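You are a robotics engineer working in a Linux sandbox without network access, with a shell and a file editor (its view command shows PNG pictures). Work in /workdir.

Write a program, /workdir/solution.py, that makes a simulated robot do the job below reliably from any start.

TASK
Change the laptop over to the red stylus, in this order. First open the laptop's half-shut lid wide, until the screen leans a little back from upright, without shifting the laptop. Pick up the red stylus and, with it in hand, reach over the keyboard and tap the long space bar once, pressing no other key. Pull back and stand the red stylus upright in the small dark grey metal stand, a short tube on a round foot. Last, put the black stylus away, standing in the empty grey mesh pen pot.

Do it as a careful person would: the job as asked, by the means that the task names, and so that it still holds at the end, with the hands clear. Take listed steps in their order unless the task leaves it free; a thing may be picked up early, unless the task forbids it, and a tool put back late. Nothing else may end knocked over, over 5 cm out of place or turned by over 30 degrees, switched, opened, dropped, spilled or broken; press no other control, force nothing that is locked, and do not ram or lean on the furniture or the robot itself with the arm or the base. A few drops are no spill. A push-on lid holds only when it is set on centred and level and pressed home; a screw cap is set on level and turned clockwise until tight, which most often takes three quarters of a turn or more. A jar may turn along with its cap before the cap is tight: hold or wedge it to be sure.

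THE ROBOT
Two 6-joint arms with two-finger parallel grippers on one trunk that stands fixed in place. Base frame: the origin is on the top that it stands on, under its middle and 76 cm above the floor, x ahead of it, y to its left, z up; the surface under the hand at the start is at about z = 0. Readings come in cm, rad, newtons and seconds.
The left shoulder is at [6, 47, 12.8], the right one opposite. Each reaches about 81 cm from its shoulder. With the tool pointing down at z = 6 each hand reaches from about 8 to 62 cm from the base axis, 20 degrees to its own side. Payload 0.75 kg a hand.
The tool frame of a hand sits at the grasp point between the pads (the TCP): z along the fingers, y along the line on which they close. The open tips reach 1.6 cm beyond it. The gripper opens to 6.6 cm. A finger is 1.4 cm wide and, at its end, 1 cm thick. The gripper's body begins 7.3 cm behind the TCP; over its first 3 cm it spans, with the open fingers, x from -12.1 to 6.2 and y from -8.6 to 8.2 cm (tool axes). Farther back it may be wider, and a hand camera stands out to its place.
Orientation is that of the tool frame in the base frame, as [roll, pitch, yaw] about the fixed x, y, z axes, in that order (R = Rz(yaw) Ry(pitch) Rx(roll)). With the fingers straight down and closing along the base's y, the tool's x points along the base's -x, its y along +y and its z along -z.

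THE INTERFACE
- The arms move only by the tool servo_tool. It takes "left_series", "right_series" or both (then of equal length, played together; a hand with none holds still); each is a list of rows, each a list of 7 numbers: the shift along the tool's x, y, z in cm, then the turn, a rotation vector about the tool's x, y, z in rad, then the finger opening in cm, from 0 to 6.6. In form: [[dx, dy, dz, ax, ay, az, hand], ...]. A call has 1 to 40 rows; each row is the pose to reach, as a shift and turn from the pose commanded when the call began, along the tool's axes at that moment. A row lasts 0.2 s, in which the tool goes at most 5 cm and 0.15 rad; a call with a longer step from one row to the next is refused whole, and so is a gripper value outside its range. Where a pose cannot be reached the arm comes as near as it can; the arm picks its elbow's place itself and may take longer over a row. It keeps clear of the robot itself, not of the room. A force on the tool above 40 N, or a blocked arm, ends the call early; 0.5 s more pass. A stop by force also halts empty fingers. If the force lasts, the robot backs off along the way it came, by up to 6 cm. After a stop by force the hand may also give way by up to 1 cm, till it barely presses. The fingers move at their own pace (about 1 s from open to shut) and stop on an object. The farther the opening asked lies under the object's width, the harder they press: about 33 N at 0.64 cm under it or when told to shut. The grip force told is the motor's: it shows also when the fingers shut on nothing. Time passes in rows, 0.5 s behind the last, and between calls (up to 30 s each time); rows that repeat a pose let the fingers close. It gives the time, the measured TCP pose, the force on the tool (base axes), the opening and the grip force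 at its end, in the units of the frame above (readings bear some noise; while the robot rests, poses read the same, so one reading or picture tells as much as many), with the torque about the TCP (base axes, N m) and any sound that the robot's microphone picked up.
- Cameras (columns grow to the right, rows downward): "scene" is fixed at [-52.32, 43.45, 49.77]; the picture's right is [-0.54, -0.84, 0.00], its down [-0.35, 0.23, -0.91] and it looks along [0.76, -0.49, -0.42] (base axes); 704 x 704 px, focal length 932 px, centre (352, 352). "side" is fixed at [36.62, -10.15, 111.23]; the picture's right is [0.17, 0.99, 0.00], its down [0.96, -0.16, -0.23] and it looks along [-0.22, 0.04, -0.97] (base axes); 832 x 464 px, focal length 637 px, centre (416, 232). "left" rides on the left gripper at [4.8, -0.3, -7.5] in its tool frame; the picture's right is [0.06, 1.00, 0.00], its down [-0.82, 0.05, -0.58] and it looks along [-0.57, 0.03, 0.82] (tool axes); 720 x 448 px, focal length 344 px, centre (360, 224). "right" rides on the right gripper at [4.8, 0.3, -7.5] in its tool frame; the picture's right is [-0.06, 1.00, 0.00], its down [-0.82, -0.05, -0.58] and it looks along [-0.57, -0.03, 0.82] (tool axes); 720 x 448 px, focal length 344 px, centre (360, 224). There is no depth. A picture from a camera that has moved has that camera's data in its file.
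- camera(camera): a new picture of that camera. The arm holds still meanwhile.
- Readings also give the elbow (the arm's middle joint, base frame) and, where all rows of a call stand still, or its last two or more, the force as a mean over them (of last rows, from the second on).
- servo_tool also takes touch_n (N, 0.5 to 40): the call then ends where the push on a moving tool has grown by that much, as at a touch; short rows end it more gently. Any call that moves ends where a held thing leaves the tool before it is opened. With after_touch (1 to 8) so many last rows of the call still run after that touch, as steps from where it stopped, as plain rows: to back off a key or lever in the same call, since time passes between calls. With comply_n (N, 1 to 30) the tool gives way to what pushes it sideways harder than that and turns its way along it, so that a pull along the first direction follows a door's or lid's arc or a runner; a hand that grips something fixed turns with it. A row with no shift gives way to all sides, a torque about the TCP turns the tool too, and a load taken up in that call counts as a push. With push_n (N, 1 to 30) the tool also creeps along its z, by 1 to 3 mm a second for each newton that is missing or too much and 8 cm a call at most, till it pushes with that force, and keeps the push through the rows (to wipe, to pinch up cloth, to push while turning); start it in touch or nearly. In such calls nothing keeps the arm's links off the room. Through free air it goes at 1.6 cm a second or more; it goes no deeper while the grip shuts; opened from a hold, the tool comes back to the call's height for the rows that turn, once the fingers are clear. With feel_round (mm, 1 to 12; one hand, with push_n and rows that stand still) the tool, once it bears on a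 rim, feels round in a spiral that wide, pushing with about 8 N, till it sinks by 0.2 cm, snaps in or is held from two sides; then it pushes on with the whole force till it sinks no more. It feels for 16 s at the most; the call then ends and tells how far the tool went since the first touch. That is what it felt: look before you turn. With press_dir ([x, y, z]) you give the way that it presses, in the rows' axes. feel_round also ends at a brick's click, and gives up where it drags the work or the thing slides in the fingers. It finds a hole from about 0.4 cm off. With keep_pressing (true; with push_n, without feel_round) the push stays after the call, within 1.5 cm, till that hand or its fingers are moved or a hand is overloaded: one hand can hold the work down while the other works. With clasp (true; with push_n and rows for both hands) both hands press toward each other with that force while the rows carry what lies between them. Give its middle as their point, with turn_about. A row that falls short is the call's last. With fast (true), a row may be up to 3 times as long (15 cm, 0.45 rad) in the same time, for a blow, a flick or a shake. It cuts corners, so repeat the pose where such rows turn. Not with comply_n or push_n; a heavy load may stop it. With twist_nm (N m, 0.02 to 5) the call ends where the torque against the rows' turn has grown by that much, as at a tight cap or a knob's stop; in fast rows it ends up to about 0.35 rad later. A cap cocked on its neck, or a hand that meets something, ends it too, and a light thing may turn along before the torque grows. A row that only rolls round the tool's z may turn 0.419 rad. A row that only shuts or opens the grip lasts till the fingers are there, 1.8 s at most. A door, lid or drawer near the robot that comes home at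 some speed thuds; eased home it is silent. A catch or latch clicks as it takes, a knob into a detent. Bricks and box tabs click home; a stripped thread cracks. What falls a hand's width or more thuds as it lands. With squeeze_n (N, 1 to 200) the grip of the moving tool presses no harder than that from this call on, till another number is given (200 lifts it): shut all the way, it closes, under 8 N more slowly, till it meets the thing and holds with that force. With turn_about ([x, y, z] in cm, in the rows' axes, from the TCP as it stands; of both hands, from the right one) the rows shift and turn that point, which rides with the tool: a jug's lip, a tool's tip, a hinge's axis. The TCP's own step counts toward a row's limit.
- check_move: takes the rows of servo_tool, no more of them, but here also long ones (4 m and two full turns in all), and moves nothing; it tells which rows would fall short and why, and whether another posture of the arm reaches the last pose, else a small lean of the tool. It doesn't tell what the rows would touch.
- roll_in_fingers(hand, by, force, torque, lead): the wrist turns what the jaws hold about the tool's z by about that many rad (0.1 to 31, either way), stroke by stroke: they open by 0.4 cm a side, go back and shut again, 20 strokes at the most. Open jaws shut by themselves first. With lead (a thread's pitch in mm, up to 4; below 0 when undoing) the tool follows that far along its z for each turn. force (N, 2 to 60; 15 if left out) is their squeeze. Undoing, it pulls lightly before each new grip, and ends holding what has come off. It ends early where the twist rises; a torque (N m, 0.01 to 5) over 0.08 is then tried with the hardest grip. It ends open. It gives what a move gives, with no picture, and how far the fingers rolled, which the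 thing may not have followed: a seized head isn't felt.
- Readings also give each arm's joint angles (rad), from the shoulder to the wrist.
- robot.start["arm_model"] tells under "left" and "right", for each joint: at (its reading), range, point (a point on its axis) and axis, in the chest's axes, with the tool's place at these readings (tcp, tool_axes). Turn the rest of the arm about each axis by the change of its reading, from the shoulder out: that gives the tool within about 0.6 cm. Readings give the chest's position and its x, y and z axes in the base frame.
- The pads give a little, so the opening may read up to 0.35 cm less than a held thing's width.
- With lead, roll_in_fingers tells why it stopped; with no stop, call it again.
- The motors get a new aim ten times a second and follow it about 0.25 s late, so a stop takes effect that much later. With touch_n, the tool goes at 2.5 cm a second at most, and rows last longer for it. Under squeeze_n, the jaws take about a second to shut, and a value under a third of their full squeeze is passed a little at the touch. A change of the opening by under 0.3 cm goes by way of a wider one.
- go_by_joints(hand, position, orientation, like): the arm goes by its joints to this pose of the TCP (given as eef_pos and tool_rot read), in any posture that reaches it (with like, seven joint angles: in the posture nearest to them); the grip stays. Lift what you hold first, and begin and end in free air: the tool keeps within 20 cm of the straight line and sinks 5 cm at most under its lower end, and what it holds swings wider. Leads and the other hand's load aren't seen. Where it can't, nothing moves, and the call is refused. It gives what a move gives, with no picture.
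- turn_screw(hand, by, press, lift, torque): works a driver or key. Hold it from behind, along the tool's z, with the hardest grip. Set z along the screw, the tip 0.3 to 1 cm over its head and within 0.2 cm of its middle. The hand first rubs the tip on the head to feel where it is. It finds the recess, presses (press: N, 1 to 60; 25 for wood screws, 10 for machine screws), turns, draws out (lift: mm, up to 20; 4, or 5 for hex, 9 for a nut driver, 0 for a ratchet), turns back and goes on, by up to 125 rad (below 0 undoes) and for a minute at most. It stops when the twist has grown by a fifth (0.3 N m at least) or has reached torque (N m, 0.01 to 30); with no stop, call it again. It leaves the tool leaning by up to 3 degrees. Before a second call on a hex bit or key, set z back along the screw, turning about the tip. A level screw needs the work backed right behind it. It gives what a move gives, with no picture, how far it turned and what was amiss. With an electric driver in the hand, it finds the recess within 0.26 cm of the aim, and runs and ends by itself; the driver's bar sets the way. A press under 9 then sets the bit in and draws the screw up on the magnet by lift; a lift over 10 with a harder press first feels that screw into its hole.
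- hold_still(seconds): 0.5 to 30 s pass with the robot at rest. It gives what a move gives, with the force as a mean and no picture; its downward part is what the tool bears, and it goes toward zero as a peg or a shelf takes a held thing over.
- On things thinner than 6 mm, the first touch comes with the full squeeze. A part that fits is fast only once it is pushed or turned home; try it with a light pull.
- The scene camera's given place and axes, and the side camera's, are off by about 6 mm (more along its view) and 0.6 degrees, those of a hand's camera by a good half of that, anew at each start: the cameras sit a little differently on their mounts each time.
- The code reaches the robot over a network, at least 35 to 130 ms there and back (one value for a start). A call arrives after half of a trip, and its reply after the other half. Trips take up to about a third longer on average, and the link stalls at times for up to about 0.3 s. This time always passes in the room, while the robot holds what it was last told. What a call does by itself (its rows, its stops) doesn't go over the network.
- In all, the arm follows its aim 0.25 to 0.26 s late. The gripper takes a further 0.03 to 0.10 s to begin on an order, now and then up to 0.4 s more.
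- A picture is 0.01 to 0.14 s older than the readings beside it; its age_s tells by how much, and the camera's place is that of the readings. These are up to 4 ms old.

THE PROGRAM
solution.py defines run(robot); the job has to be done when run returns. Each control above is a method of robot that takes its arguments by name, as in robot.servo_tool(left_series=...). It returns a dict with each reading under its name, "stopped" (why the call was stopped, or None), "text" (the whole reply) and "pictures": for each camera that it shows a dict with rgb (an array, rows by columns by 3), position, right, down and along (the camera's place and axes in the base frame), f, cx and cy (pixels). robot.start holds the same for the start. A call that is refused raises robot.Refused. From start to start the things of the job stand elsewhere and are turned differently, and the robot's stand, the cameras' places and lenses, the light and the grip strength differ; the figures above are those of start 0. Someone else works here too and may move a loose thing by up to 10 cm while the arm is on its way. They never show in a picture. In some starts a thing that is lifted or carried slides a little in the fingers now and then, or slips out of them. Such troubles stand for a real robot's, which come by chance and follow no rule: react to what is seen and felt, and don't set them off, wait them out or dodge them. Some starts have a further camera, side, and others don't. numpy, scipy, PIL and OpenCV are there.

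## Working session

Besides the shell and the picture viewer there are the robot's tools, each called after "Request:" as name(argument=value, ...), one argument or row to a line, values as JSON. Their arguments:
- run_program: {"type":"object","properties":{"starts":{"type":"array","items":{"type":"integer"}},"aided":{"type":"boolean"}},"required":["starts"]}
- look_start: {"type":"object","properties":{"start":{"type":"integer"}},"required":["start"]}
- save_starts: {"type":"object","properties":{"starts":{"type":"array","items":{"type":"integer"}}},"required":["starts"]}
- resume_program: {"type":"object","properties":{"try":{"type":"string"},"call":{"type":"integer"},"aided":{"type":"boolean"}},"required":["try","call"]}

Start 0 reads:
clock: 0.0
left_eef_pos: [30.93, 17.38, 33.08]
left_tool_rot: [3.133, -0.007, -3.141]
left_ft_force: [-0.5, -0.1, -1.5]
left_torque: [-0.01, 0.03, -0.05]
left_width: 6.63
left_grasp_force: 0.0
left_joint angles: [0.871, 0.185, 0.0, 0.979, 0.0, 1.988, 0.871]
left_elbow: [13.34, 38.76, 41.09]
right_eef_pos: [30.02, -47.01, 32.61]
right_tool_rot: [3.14, -0.009, 3.138]
right_ft_force: [-0.2, -0.1, -0.6]
right_torque: [0.02, -0.04, 0.02]
right_width: 6.62
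right_grasp_force: 0.1
right_joint angles: [-0.002, -0.335, 0.0, 1.585, 0.002, 1.902, 0.002]
right_elbow: [1.56, -47.08, 43.18]
chest position: [-0.0, 0.01, 12.79]
chest axes: [[1.0, 0.0, 0.0], [0.0, 1.0, 0.0], [0.0, 0.0, 1.0]]
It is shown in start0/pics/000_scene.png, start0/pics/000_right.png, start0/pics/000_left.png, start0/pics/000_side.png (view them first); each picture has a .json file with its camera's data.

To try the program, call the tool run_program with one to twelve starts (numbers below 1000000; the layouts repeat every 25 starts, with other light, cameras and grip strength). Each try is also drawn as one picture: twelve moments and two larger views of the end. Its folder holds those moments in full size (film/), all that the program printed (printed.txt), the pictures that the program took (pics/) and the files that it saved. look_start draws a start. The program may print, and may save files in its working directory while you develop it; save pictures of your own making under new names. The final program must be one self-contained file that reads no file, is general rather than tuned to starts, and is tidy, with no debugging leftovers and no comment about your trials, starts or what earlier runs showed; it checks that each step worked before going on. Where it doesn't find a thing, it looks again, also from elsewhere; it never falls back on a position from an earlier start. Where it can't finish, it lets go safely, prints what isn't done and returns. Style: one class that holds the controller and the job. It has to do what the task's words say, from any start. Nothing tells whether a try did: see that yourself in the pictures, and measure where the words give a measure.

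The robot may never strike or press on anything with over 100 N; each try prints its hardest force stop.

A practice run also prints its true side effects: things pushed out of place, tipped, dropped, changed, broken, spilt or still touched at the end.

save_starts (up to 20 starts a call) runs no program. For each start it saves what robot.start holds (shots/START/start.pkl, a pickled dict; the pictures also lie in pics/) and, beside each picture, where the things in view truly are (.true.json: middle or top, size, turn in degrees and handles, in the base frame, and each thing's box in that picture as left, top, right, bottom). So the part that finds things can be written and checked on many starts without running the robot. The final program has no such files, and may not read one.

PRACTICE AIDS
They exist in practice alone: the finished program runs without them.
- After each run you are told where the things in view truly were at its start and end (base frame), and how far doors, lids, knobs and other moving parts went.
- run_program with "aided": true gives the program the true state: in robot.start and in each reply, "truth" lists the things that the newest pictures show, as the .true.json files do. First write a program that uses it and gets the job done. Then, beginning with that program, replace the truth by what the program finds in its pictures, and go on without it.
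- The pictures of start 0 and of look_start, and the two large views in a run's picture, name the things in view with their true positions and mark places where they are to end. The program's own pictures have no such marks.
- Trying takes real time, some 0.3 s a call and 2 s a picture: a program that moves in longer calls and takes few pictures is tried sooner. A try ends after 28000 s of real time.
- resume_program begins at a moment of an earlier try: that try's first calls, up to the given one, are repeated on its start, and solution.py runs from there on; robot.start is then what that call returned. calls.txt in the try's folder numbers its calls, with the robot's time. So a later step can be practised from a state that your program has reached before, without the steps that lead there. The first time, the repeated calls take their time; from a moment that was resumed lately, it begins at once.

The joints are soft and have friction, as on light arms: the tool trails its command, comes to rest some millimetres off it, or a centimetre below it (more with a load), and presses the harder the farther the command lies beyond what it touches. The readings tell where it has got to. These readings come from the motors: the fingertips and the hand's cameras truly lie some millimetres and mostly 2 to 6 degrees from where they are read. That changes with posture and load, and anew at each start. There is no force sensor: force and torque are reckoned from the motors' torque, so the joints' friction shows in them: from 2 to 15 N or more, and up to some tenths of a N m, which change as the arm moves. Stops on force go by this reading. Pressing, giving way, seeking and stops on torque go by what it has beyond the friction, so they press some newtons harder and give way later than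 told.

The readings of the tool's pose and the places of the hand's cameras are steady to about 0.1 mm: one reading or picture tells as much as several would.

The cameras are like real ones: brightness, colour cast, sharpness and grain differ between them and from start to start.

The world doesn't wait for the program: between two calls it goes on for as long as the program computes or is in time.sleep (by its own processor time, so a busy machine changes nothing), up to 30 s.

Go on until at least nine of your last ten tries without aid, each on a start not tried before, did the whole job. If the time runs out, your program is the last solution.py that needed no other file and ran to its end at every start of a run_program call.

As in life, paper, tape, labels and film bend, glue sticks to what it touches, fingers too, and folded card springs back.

```bash
cd /workdir; ls -laR . | head -60; nproc; python3 -c "import cv2,scipy,numpy;print(cv2.__version__,scipy.__version__,numpy.__version__)"; cat start0/pics/*.json
```

```text
.:
total 16
drwxr-xr-x  4 agent agent 4096 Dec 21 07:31 .
drwxr-xr-x 22 root  root  4096 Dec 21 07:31 ..
drwxr-xr-x  2 agent agent 4096 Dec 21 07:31 pics
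drwxr-xr-x  3 agent agent 4096 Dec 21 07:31 start0

./pics:
total 8
drwxr-xr-x 2 agent agent 4096 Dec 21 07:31 .
drwxr-xr-x 4 agent agent 4096 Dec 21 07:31 ..

./start0:
total 12
drwxr-xr-x 3 agent agent 4096 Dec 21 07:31 .
drwxr-xr-x 4 agent agent 4096 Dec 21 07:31 ..
drwxr-xr-x 2 agent agent 4096 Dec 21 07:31 pics

./start0/pics:
total 2044
drwxr-xr-x 2 agent agent   4096 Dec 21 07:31 .
drwxr-xr-x 3 agent agent   4096 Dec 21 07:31 ..
-rw-r--r-- 1 agent agent    195 Jan  1  1970 000_left.json
-rw-r--r-- 1 agent agent 383114 Jan  1  1970 000_left.png
-rw-r--r-- 1 agent agent    198 Jan  1  1970 000_right.json
-rw-r--r-- 1 agent agent 393964 Jan  1  1970 000_right.png
-rw-r--r-- 1 agent agent    197 Jan  1  1970 000_scene.json
-rw-r--r-- 1 agent agent 672641 Jan  1  1970 000_scene.png
-rw-r--r-- 1 agent agent    192 Jan  1  1970 000_side.json
-rw-r--r-- 1 agent agent 610289 Jan  1  1970 000_side.png
2
4.12.0 1.16.1 2.3.5
{"position": [26.25, 16.94, 40.57], "right": [-0.0583, 0.9983, 0.0077], "down": [0.8208, 0.0435, 0.5697], "along": [0.5683, 0.0396, -0.8219], "f": 343.5, "cx": 360.0, "cy": 224.0, "age_s": 0.118}{"position": [25.35, -46.69, 40.19], "right": [0.0642, 0.9979, -0.0001], "down": [0.8216, -0.0528, 0.5675], "along": [0.5663, -0.0365, -0.8233], "f": 343.5, "cx": 360.0, "cy": 224.0, "age_s": 0.127}{"position": [-52.32, 43.45, 49.77], "right": [-0.5406, -0.8413, 0.0], "down": [-0.3537, 0.2273, -0.9073], "along": [0.7633, -0.4905, -0.4205], "f": 931.6, "cx": 352.0, "cy": 352.0, "age_s": 0.134}{"position": [36.62, -10.15, 111.23], "right": [0.1684, 0.9857, 0.0], "down": [0.96, -0.164, -0.2271], "along": [-0.2238, 0.0382, -0.9739], "f": 636.8, "cx": 416.0, "cy": 232.0, "age_s": 0.12}
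```

View /workdir/start0/pics/000_scene.png

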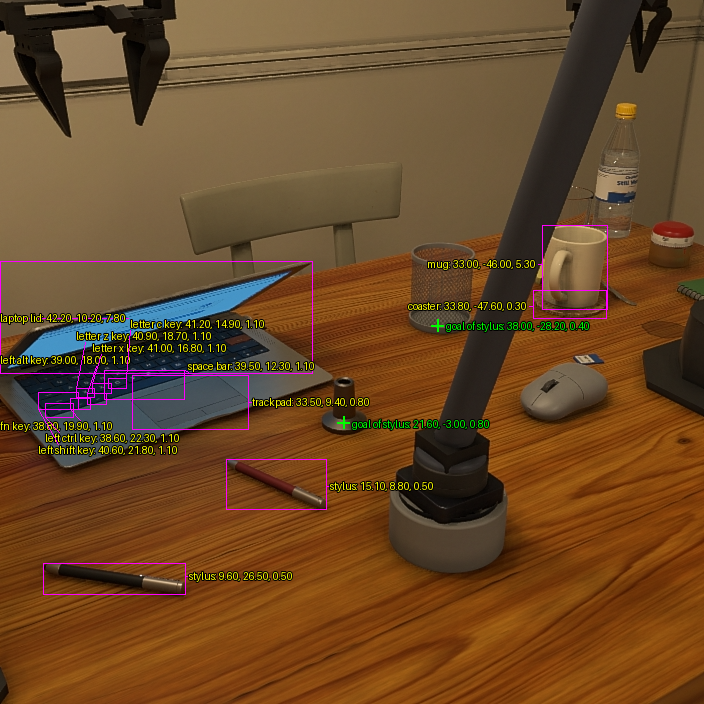

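View /workdir/start0/pics/000_right.png

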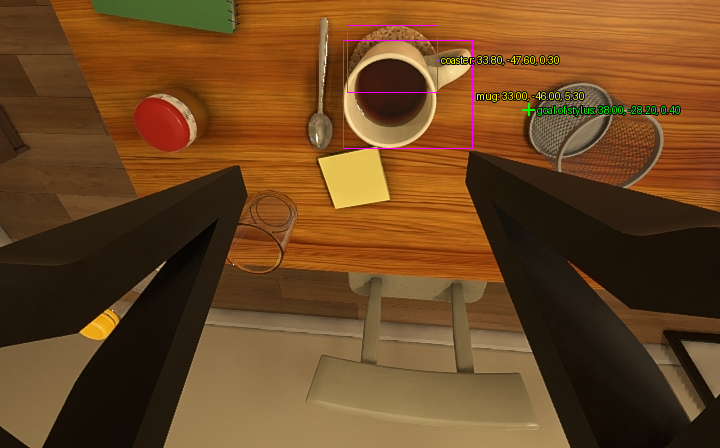

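View /workdir/start0/pics/000_left.png

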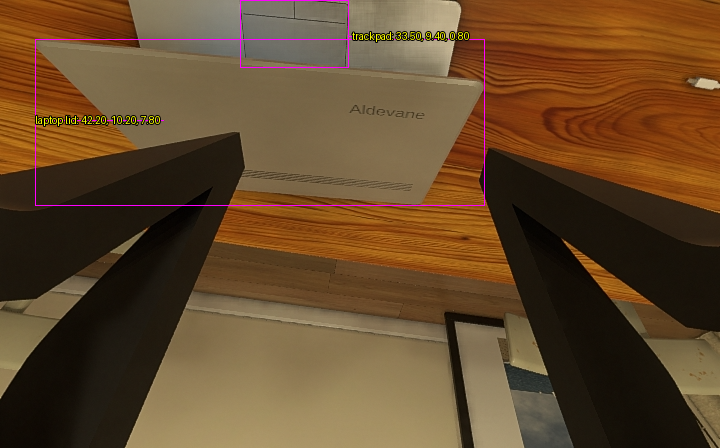

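View /workdir/start0/pics/000_side.png

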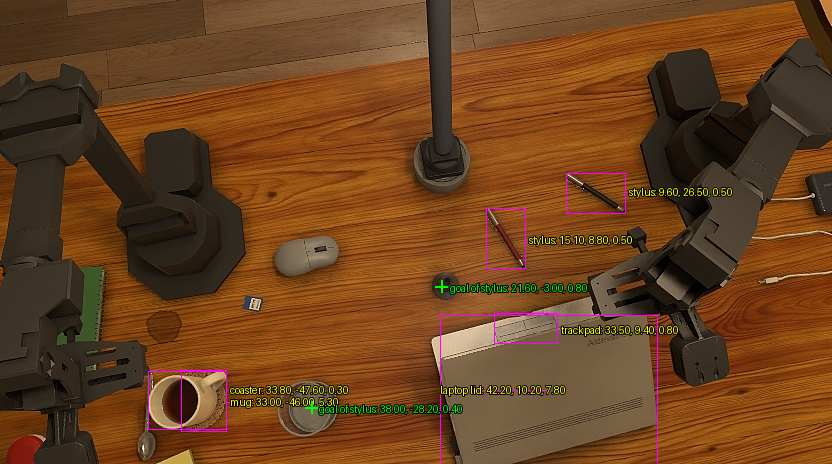

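Request:
save_starts(
  starts=[0,1,2,3,4,5,6,7,8,9,10,11,12,13,14,15,16,17,18,19],
)

```text
shots/0: start.pkl, pics/000_scene.true.json, pics/000_right.true.json, pics/000_left.true.json, pics/000_side.true.json
shots/1: start.pkl, pics/000_scene.true.json, pics/000_right.true.json, pics/000_left.true.json, pics/000_side.true.json
shots/2: start.pkl, pics/000_scene.true.json, pics/000_right.true.json, pics/000_left.true.json, pics/000_side.true.json
shots/3: start.pkl, pics/000_scene.true.json, pics/000_right.true.json, pics/000_left.true.json, pics/000_side.true.json
shots/4: start.pkl, pics/000_scene.true.json, pics/000_right.true.json, pics/000_left.true.json, pics/000_side.true.json
shots/5: start.pkl, pics/000_scene.true.json, pics/000_right.true.json, pics/000_left.true.json, pics/000_side.true.json
shots/6: start.pkl, pics/000_scene.true.json, pics/000_right.true.json, pics/000_left.true.json, pics/000_side.true.json
shots/7: start.pkl, pics/000_scene.true.json, pics/000_right.true.json, pics/000_left.true.json, pics/000_side.true.json
shots/8: start.pkl, pics/000_scene.true.json, pics/000_right.true.json, pics/000_left.true.json, pics/000_side.true.json
shots/9: start.pkl, pics/000_scene.true.json, pics/000_right.true.json, pics/000_left.true.json, pics/000_side.true.json
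shots/10: start.pkl, pics/000_scene.true.json, pics/000_right.true.json, pics/000_left.true.json, pics/000_side.true.json
shots/11: start.pkl, pics/000_scene.true.json, pics/000_right.true.json, pics/000_left.true.json, pics/000_side.true.json
shots/12: start.pkl, pics/000_scene.true.json, pics/000_right.true.json, pics/000_left.true.json, pics/000_side.true.json
shots/13: start.pkl, pics/000_scene.true.json, pics/000_right.true.json, pics/000_left.true.json, pics/000_side.true.json
shots/14: start.pkl, pics/000_scene.true.json, pics/000_right.true.json, pics/000_left.true.json, pics/000_side.true.json
shots/15: start.pkl, pics/000_scene.true.json, pics/000_right.true.json, pics/000_left.true.json, pics/000_side.true.json
shots/16: start.pkl, pics/000_scene.true.json, pics/000_right.true.json, pics/000_left.true.json, pics/000_side.true.json
shots/17: start.pkl, pics/000_scene.true.json, pics/000_right.true.json, pics/000_left.true.json, pics/000_side.true.json
shots/18: start.pkl, pics/000_scene.true.json, pics/000_right.true.json, pics/000_left.true.json, pics/000_side.true.json
shots/19: start.pkl, pics/000_scene.true.json, pics/000_right.true.json, pics/000_left.true.json, pics/000_side.true.json
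```

```bash
cd /workdir; ls -R shots/1; cat shots/1/pics/000_scene.true.json; echo; cat shots/1/pics/000_side.true.json; echo; python3 -c "
import pickle
d=pickle.load(open('shots/1/start.pkl','rb'))
for k,v in d.items():
    if k=='pictures':
        for c,p in v.items(): print(c,{a:(b if a!='rgb' else b.shape) for a,b in p.items()})
    else: print(k,':',v)
"; pip list 2>/dev/null; free -g; lscpu | head -20; which gcc g++ cc
```

```text
shots/1:
pics
start.pkl

shots/1/pics:
000_left.json
000_left.png
000_left.true.json
000_right.json
000_right.png
000_right.true.json
000_scene.json
000_scene.png
000_scene.true.json
000_side.json
000_side.png
000_side.true.json
{"time_s": 0.0, "things": [{"name": "laptop lid", "centre": [47.2, 10.2, 7.8], "handles": [[37.7, 9.4, 13.9]], "moves": "turns", "axis": [-0.09, 1.0, 0.0], "pivot": [56.0, 11.0, 0.9], "now": 35.0, "shut_open": [0.0, 105.0], "box": [0, 283, 245, 399]}, {"name": "stylus", "centre": [15.9, 0.5, 0.5], "size": [12.2, 1.4, 0.9], "yaw": -138.0, "tilt": 3, "foot_top_z": [0.0, 1.0], "box": [283, 457, 389, 466]}, {"name": "space bar", "centre": [44.5, 12.3, 1.1], "handles": [[44.5, 12.3, 1.1]], "moves": "slides", "axis": [0.03, 0.0, -1.0], "now": -0.0, "shut_open": [0.0, 0.1], "box": [76, 389, 143, 424]}, {"name": "stylus stand", "top": [16.7, -14.6, 0.8], "size": [1.9, 1.9], "yaw": -138.0}, {"name": "stylus", "centre": [15.8, 16.8, 0.5], "size": [12.2, 1.4, 0.9], "yaw": -135.0, "tilt": 3, "foot_top_z": [0.0, 1.0], "box": [166, 524, 285, 535]}, {"name": "pens", "top": [46.1, -13.1, 0.4], "size": [5.5, 5.5], "yaw": -97.0}, {"name": "stylus stand", "centre": [16.7, -14.6, 2.5], "size": [4.8, 4.8, 5.0], "yaw": -138.0, "tilt": 0, "foot_top_z": [0.0, 5.0], "box": [394, 373, 432, 421]}, {"name": "pen pot", "centre": [46.1, -13.1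, 4.9], "size": [8.0, 8.0, 9.8], "yaw": -97.0, "tilt": 0, "foot_top_z": [0.0, 9.8], "box": [222, 272, 282, 355]}, {"name": "trackpad", "centre": [38.5, 9.4, 0.8], "handles": [[38.5, 9.4, 1.0]], "moves": "slides", "axis": [0.03, 0.0, -1.0], "now": -0.0, "shut_open": [0.0, 0.1], "box": [104, 389, 208, 445]}, {"name": "fn key", "centre": [43.8, 19.9, 1.1], "handles": [[43.8, 19.9, 1.1]], "moves": "slides", "axis": [0.03, 0.0, -1.0], "now": -0.0, "shut_open": [0.0, 0.1], "box": [49, 426, 67, 437]}, {"name": "left ctrl key", "centre": [43.6, 22.3, 1.1], "handles": [[43.6, 22.3, 1.1]], "moves": "slides", "axis": [0.03, 0.0, -1.0], "now": -0.0, "shut_open": [0.0, 0.1], "box": [27, 433, 53, 448]}, {"name": "left alt key", "centre": [44.0, 18.0, 1.1], "handles": [[44.0, 18.0, 1.1]], "moves": "slides", "axis": [0.03, 0.0, -1.0], "now": -0.0, "shut_open": [0.0, 0.1], "box": [62, 420, 81, 430]}, {"name": "left shift key", "centre": [45.6, 21.8, 1.1], "handles": [[45.6, 21.8, 1.2]], "moves": "slides", "axis": [0.03, 0.0, -1.0], "now": -0.0, "shut_open": [0.0, 0.1], "box": [18, 422, 54, 441]}, {"name": "letter z key", "centre": [45.9, 18.7, 1.1], "handles": [[45.9, 18.7, 1.2]], "moves": "slides", "axis": [0.03, 0.0, -1.0], "now": -0.0, "shut_open": [0.0, 0.1], "box": [50, 416, 67, 426]}, {"name": "letter x key", "centre": [46.0, 16.8, 1.1], "handles": [[46.0, 16.8, 1.2]], "moves": "slides", "axis": [0.03, 0.0, -1.0], "now": -0.0, "shut_open": [0.0, 0.1], "box": [63, 409, 80, 419]}, {"name": "computer mouse", "centre": [17.5, -26.0, 1.9], "size": [6.3, 11.2, 3.8], "yaw": 6.0, "tilt": 0, "foot_top_z": [0.0, 3.8], "box": [429, 343, 483, 393]}]}
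{"time_s": 0.0, "things": [{"name": "laptop lid", "centre": [47.2, 10.2, 7.8], "handles": [[37.7, 9.4, 13.9]], "moves": "turns", "axis": [-0.09, 1.0, 0.0], "pivot": [56.0, 11.0, 0.9], "now": 35.0, "shut_open": [0.0, 105.0], "box": [341, 60, 509, 173]}, {"name": "stylus", "centre": [15.9, 0.5, 0.5], "size": [12.2, 1.4, 0.9], "yaw": -138.0, "tilt": 3, "foot_top_z": [0.0, 1.0], "box": [378, 235, 389, 290]}, {"name": "space bar", "centre": [44.5, 12.3, 1.1], "handles": [[44.5, 12.3, 1.1]], "moves": "slides", "axis": [0.03, 0.0, -1.0], "now": -0.0, "shut_open": [0.0, 0.1]}, {"name": "stylus stand", "top": [16.7, -14.6, 0.8], "size": [1.9, 1.9], "yaw": -138.0}, {"name": "stylus", "centre": [15.8, 16.8, 0.5], "size": [12.2, 1.4, 0.9], "yaw": -135.0, "tilt": 3, "foot_top_z": [0.0, 1.0], "box": [317, 195, 330, 248]}, {"name": "pens", "top": [46.1, -13.1, 0.4], "size": [5.5, 5.5], "yaw": -97.0}, {"name": "stylus stand", "centre": [16.7, -14.6, 2.5], "size": [4.8, 4.8, 5.0], "yaw": -138.0, "tilt": 0, "foot_top_z": [0.0, 5.0], "box": [431, 287, 453, 310]}, {"name": "pen pot", "centre": [46.1, -13.1, 4.9], "size": [8.0, 8.0, 9.8], "yaw": -97.0, "tilt": 0, "foot_top_z": [0.0, 9.8], "box": [492, 157, 536, 205]}, {"name": "trackpad", "centre": [38.5, 9.4, 0.8], "handles": [[38.5, 9.4, 1.0]], "moves": "slides", "axis": [0.03, 0.0, -1.0], "now": -0.0, "shut_open": [0.0, 0.1], "box": [381, 137, 435, 183]}, {"name": "fn key", "centre": [43.8, 19.9, 1.1], "handles": [[43.8, 19.9, 1.1]], "moves": "slides", "axis": [0.03, 0.0, -1.0], "now": -0.0, "shut_open": [0.0, 0.1]}, {"name": "left ctrl key", "centre": [43.6, 22.3, 1.1], "handles": [[43.6, 22.3, 1.1]], "moves": "slides", "axis": [0.03, 0.0, -1.0], "now": -0.0, "shut_open": [0.0, 0.1]}, {"name": "left alt key", "centre": [44.0, 18.0, 1.1],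 "handles": [[44.0, 18.0, 1.1]], "moves": "slides", "axis": [0.03, 0.0, -1.0], "now": -0.0, "shut_open": [0.0, 0.1]}, {"name": "left shift key", "centre": [45.6, 21.8, 1.1], "handles": [[45.6, 21.8, 1.2]], "moves": "slides", "axis": [0.03, 0.0, -1.0], "now": -0.0, "shut_open": [0.0, 0.1]}, {"name": "letter z key", "centre": [45.9, 18.7, 1.1], "handles": [[45.9, 18.7, 1.2]], "moves": "slides", "axis": [0.03, 0.0, -1.0], "now": -0.0, "shut_open": [0.0, 0.1]}, {"name": "letter x key", "centre": [46.0, 16.8, 1.1], "handles": [[46.0, 16.8, 1.2]], "moves": "slides", "axis": [0.03, 0.0, -1.0], "now": -0.0, "shut_open": [0.0, 0.1]}, {"name": "computer mouse", "centre": [17.5, -26.0, 1.9], "size": [6.3, 11.2, 3.8], "yaw": 6.0, "tilt": 0, "foot_top_z": [0.0, 3.8], "box": [463, 305, 513, 346]}]}
stopped : None
text : clock: 0.0
left_eef_pos: [29.88, 19.06, 33.06]
left_tool_rot: [3.136, -0.007, 3.14]
left_ft_force: [-0.6, 1.4, -0.1]
left_torque: [0.01, 0.02, -0.01]
left_width: 6.59
left_grasp_force: 0.1
left_joint angles: [0.862, 0.103, 0.0, 1.091, 0.003, 1.957, 0.862]
left_elbow: [12.03, 40.38, 42.07]
right_eef_pos: [27.14, -10.48, 32.99]
right_tool_rot: [-3.131, -0.005, -3.141]
right_ft_force: [-0.7, -0.3, -1.2]
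right_torque: [0.01, 0.01, 0.03]
right_width: 6.61
right_grasp_force: 0.2
right_joint angles: [1.047, 0.353, 0.0, 0.733, 0.0, 2.07, 1.045]
right_elbow: [13.93, -32.78, 39.09]
chest position: [-0.02, 0.01, 12.8]
chest axes: [[1.0, -0.0002, 0.0], [0.0002, 1.0, 0.0], [0.0, 0.0, 1.0]]
clock : 0.0
left_eef_pos : [29.88, 19.06, 33.06]
left_tool_rot : [3.136, -0.007, 3.14]
left_ft_force : [-0.6, 1.4, -0.1]
left_torque : [0.01, 0.02, -0.01]
left_width : 6.59
left_grasp_force : 0.1
left_joint angles : [0.862, 0.103, 0.0, 1.091, 0.003, 1.957, 0.862]
left_elbow : [12.03, 40.38, 42.07]
right_eef_pos : [27.14, -10.48, 32.99]
right_tool_rot : [-3.131, -0.005, -3.141]
right_ft_force : [-0.7, -0.3, -1.2]
right_torque : [0.01, 0.01, 0.03]
right_width : 6.61
right_grasp_force : 0.2
right_joint angles : [1.047, 0.353, 0.0, 0.733, 0.0, 2.07, 1.045]
right_elbow : [13.93, -32.78, 39.09]
chest position : [-0.02, 0.01, 12.8]
chest axes : [[1.0, -0.0002, 0.0], [0.0002, 1.0, 0.0], [0.0, 0.0, 1.0]]
scene {'position': array([-37.6 ,  55.26,  55.59]), 'right': array([-0.7369, -0.676 ,  0.    ]), 'down': array([-0.3122,  0.3403, -0.887 ]), 'along': array([ 0.5996, -0.6536, -0.4618]), 'f': 803.2, 'cx': 352.0, 'cy': 352.0, 'age_s': 0.12, 'rgb': (704, 704, 3)}
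right {'position': array([ 22.4 , -10.15,  40.54]), 'right': array([ 0.0592,  0.9982, -0.012 ]), 'down': array([ 0.8209, -0.0419,  0.5695]), 'along': array([ 0.568 , -0.0436, -0.8219]), 'f': 343.5, 'cx': 360.0, 'cy': 224.0, 'age_s': 0.112, 'rgb': (448, 720, 3)}
left {'position': array([25.05, 18.67, 40.56]), 'right': array([-0.0585,  0.9983,  0.0053]), 'down': array([0.8217, 0.0451, 0.5682]), 'along': array([ 0.5669,  0.0376, -0.8229]), 'f': 343.5, 'cx': 360.0, 'cy': 224.0, 'age_s': 0.119, 'rgb': (448, 720, 3)}
side {'position': array([  3.46, -16.82, 139.77]), 'right': array([ 0.5705, -0.8213,  0.    ]), 'down': array([-0.8068, -0.5604, -0.1872]), 'along': array([ 0.1537,  0.1068, -0.9823]), 'f': 637.4, 'cx': 416.0, 'cy': 232.0, 'age_s': 0.121, 'rgb': (464, 832, 3)}
arm_model : {'left': {'at': [0.86254, 0.1035, 0.0, 1.09153, 0.00279, 1.95651, 0.86149], 'range': [[-3.05433, 3.05433], [-1.81514, 1.22173], [0.0, 0.0], [0.03491, 3.10669], [-3.05433, 3.05433], [-1.8326, 2.19911], [-3.05433, 3.05433]], 'point': [[6.0, 47.0, -4.8], [6.0, 47.0, 0.0], [6.0, 47.0, 0.0], [11.87, 40.15, 29.23], [23.97, 26.02, 36.57], [30.02, 18.95, 40.24], [29.93, 19.01, 29.76]], 'axis': [[0.0, 0.0, -1.0], [0.7595, 0.6505, 0.0], [0.0, 0.0, 0.0], [0.7595, 0.6505, 0.0], [-0.6051, 0.7065, -0.3669], [0.7602, 0.6497, -0.0026], [0.0085, -0.0059, 0.9999]], 'slides': [False, False, False, False, False, False, False], 'tcp': [29.86, 19.07, 20.26], 'tool_axes': [[-1.0, 0.0013, 0.0077], [0.0013, 1.0, 0.0059], [-0.0077, 0.0059, -1.0]]}, 'right': {'at': [1.04632, 0.35203, 0.0, 0.73234, 0.00035, 2.06979, 1.04545], 'range': [[-3.05433, 3.05433], [-1.81514, 1.22173], [0.0, 0.0], [0.03491, 3.10669], [-3.05433, 3.05433], [-1.8326, 2.19911], [-3.05433, 3.05433]], 'point': [[6.0, -47.0, -4.8], [6.0, -47.0, 0.0], [6.0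, -47.0, 0.0], [13.98, -33.21, 26.11], [22.83, -17.9, 35.46], [27.26, -10.25, 40.13], [27.19, -10.36, 29.66]], 'axis': [[0.0, 0.0, 1.0], [-0.8656, 0.5007, 0.0], [0.0, 0.0, 0.0], [-0.8656, 0.5007, 0.0], [0.4427, 0.7652, 0.4674], [-0.8657, 0.5006, 0.0003], [-0.0066, -0.0107, -0.9999]], 'slides': [False, False, False, False, False, False, False], 'tcp': [27.14, -10.46, 20.16], 'tool_axes': [[-1.0, -0.0003, 0.0058], [-0.0004, 0.9999, -0.0107], [-0.0058, -0.0107, -0.9999]]}}
               total        used        free      shared  buff/cache   available
Mem:               3           0           3           0           0           3
Swap:              0           0           0bash: lscpu: command not found
which: no gcc in (/usr/local/sbin:/usr/local/bin:/usr/sbin:/usr/bin:/sbin:/bin)
which: no g++ in (/usr/local/sbin:/usr/local/bin:/usr/sbin:/usr/bin:/sbin:/bin)
which: no cc in (/usr/local/sbin:/usr/local/bin:/usr/sbin:/usr/bin:/sbin:/bin)
```

Request:
save_starts(
  starts=[20,21,22,23,24,25,26,27,28,29,30,31,32,33,34,35,36,37,38,39],
)

```text
shots/20: start.pkl, pics/000_scene.true.json, pics/000_right.true.json, pics/000_left.true.json, pics/000_side.true.json
shots/21: start.pkl, pics/000_scene.true.json, pics/000_right.true.json, pics/000_left.true.json, pics/000_side.true.json
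shots/22: start.pkl, pics/000_scene.true.json, pics/000_right.true.json, pics/000_left.true.json, pics/000_side.true.json
shots/23: start.pkl, pics/000_scene.true.json, pics/000_right.true.json, pics/000_left.true.json, pics/000_side.true.json
shots/24: start.pkl, pics/000_scene.true.json, pics/000_right.true.json, pics/000_left.true.json, pics/000_side.true.json
shots/25: start.pkl, pics/000_scene.true.json, pics/000_right.true.json, pics/000_left.true.json, pics/000_side.true.json
shots/26: start.pkl, pics/000_scene.true.json, pics/000_right.true.json, pics/000_left.true.json, pics/000_side.true.json
shots/27: start.pkl, pics/000_scene.true.json, pics/000_right.true.json, pics/000_left.true.json, pics/000_side.true.json
shots/28: start.pkl, pics/000_scene.true.json, pics/000_right.true.json, pics/000_left.true.json, pics/000_side.true.json
shots/29: start.pkl, pics/000_scene.true.json, pics/000_right.true.json, pics/000_left.true.json, pics/000_side.true.json
shots/30: start.pkl, pics/000_scene.true.json, pics/000_right.true.json, pics/000_left.true.json, pics/000_side.true.json
shots/31: start.pkl, pics/000_scene.true.json, pics/000_right.true.json, pics/000_left.true.json, pics/000_side.true.json
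shots/32: start.pkl, pics/000_scene.true.json, pics/000_right.true.json, pics/000_left.true.json, pics/000_side.true.json
shots/33: start.pkl, pics/000_scene.true.json, pics/000_right.true.json, pics/000_left.true.json, pics/000_side.true.json
shots/34: start.pkl, pics/000_scene.true.json, pics/000_right.true.json, pics/000_left.true.json, pics/000_side.true.json
shots/35: start.pkl, pics/000_scene.true.json, pics/000_right.true.json, pics/000_left.true.json, pics/000_side.true.json
shots/36: start.pkl, pics/000_scene.true.json, pics/000_right.true.json, pics/000_left.true.json, pics/000_side.true.json
shots/37: start.pkl, pics/000_scene.true.json, pics/000_right.true.json, pics/000_left.true.json, pics/000_side.true.json
shots/38: start.pkl, pics/000_scene.true.json, pics/000_right.true.json, pics/000_left.true.json, pics/000_side.true.json
shots/39: start.pkl, pics/000_scene.true.json, pics/000_right.true.json, pics/000_left.true.json, pics/000_side.true.json
```

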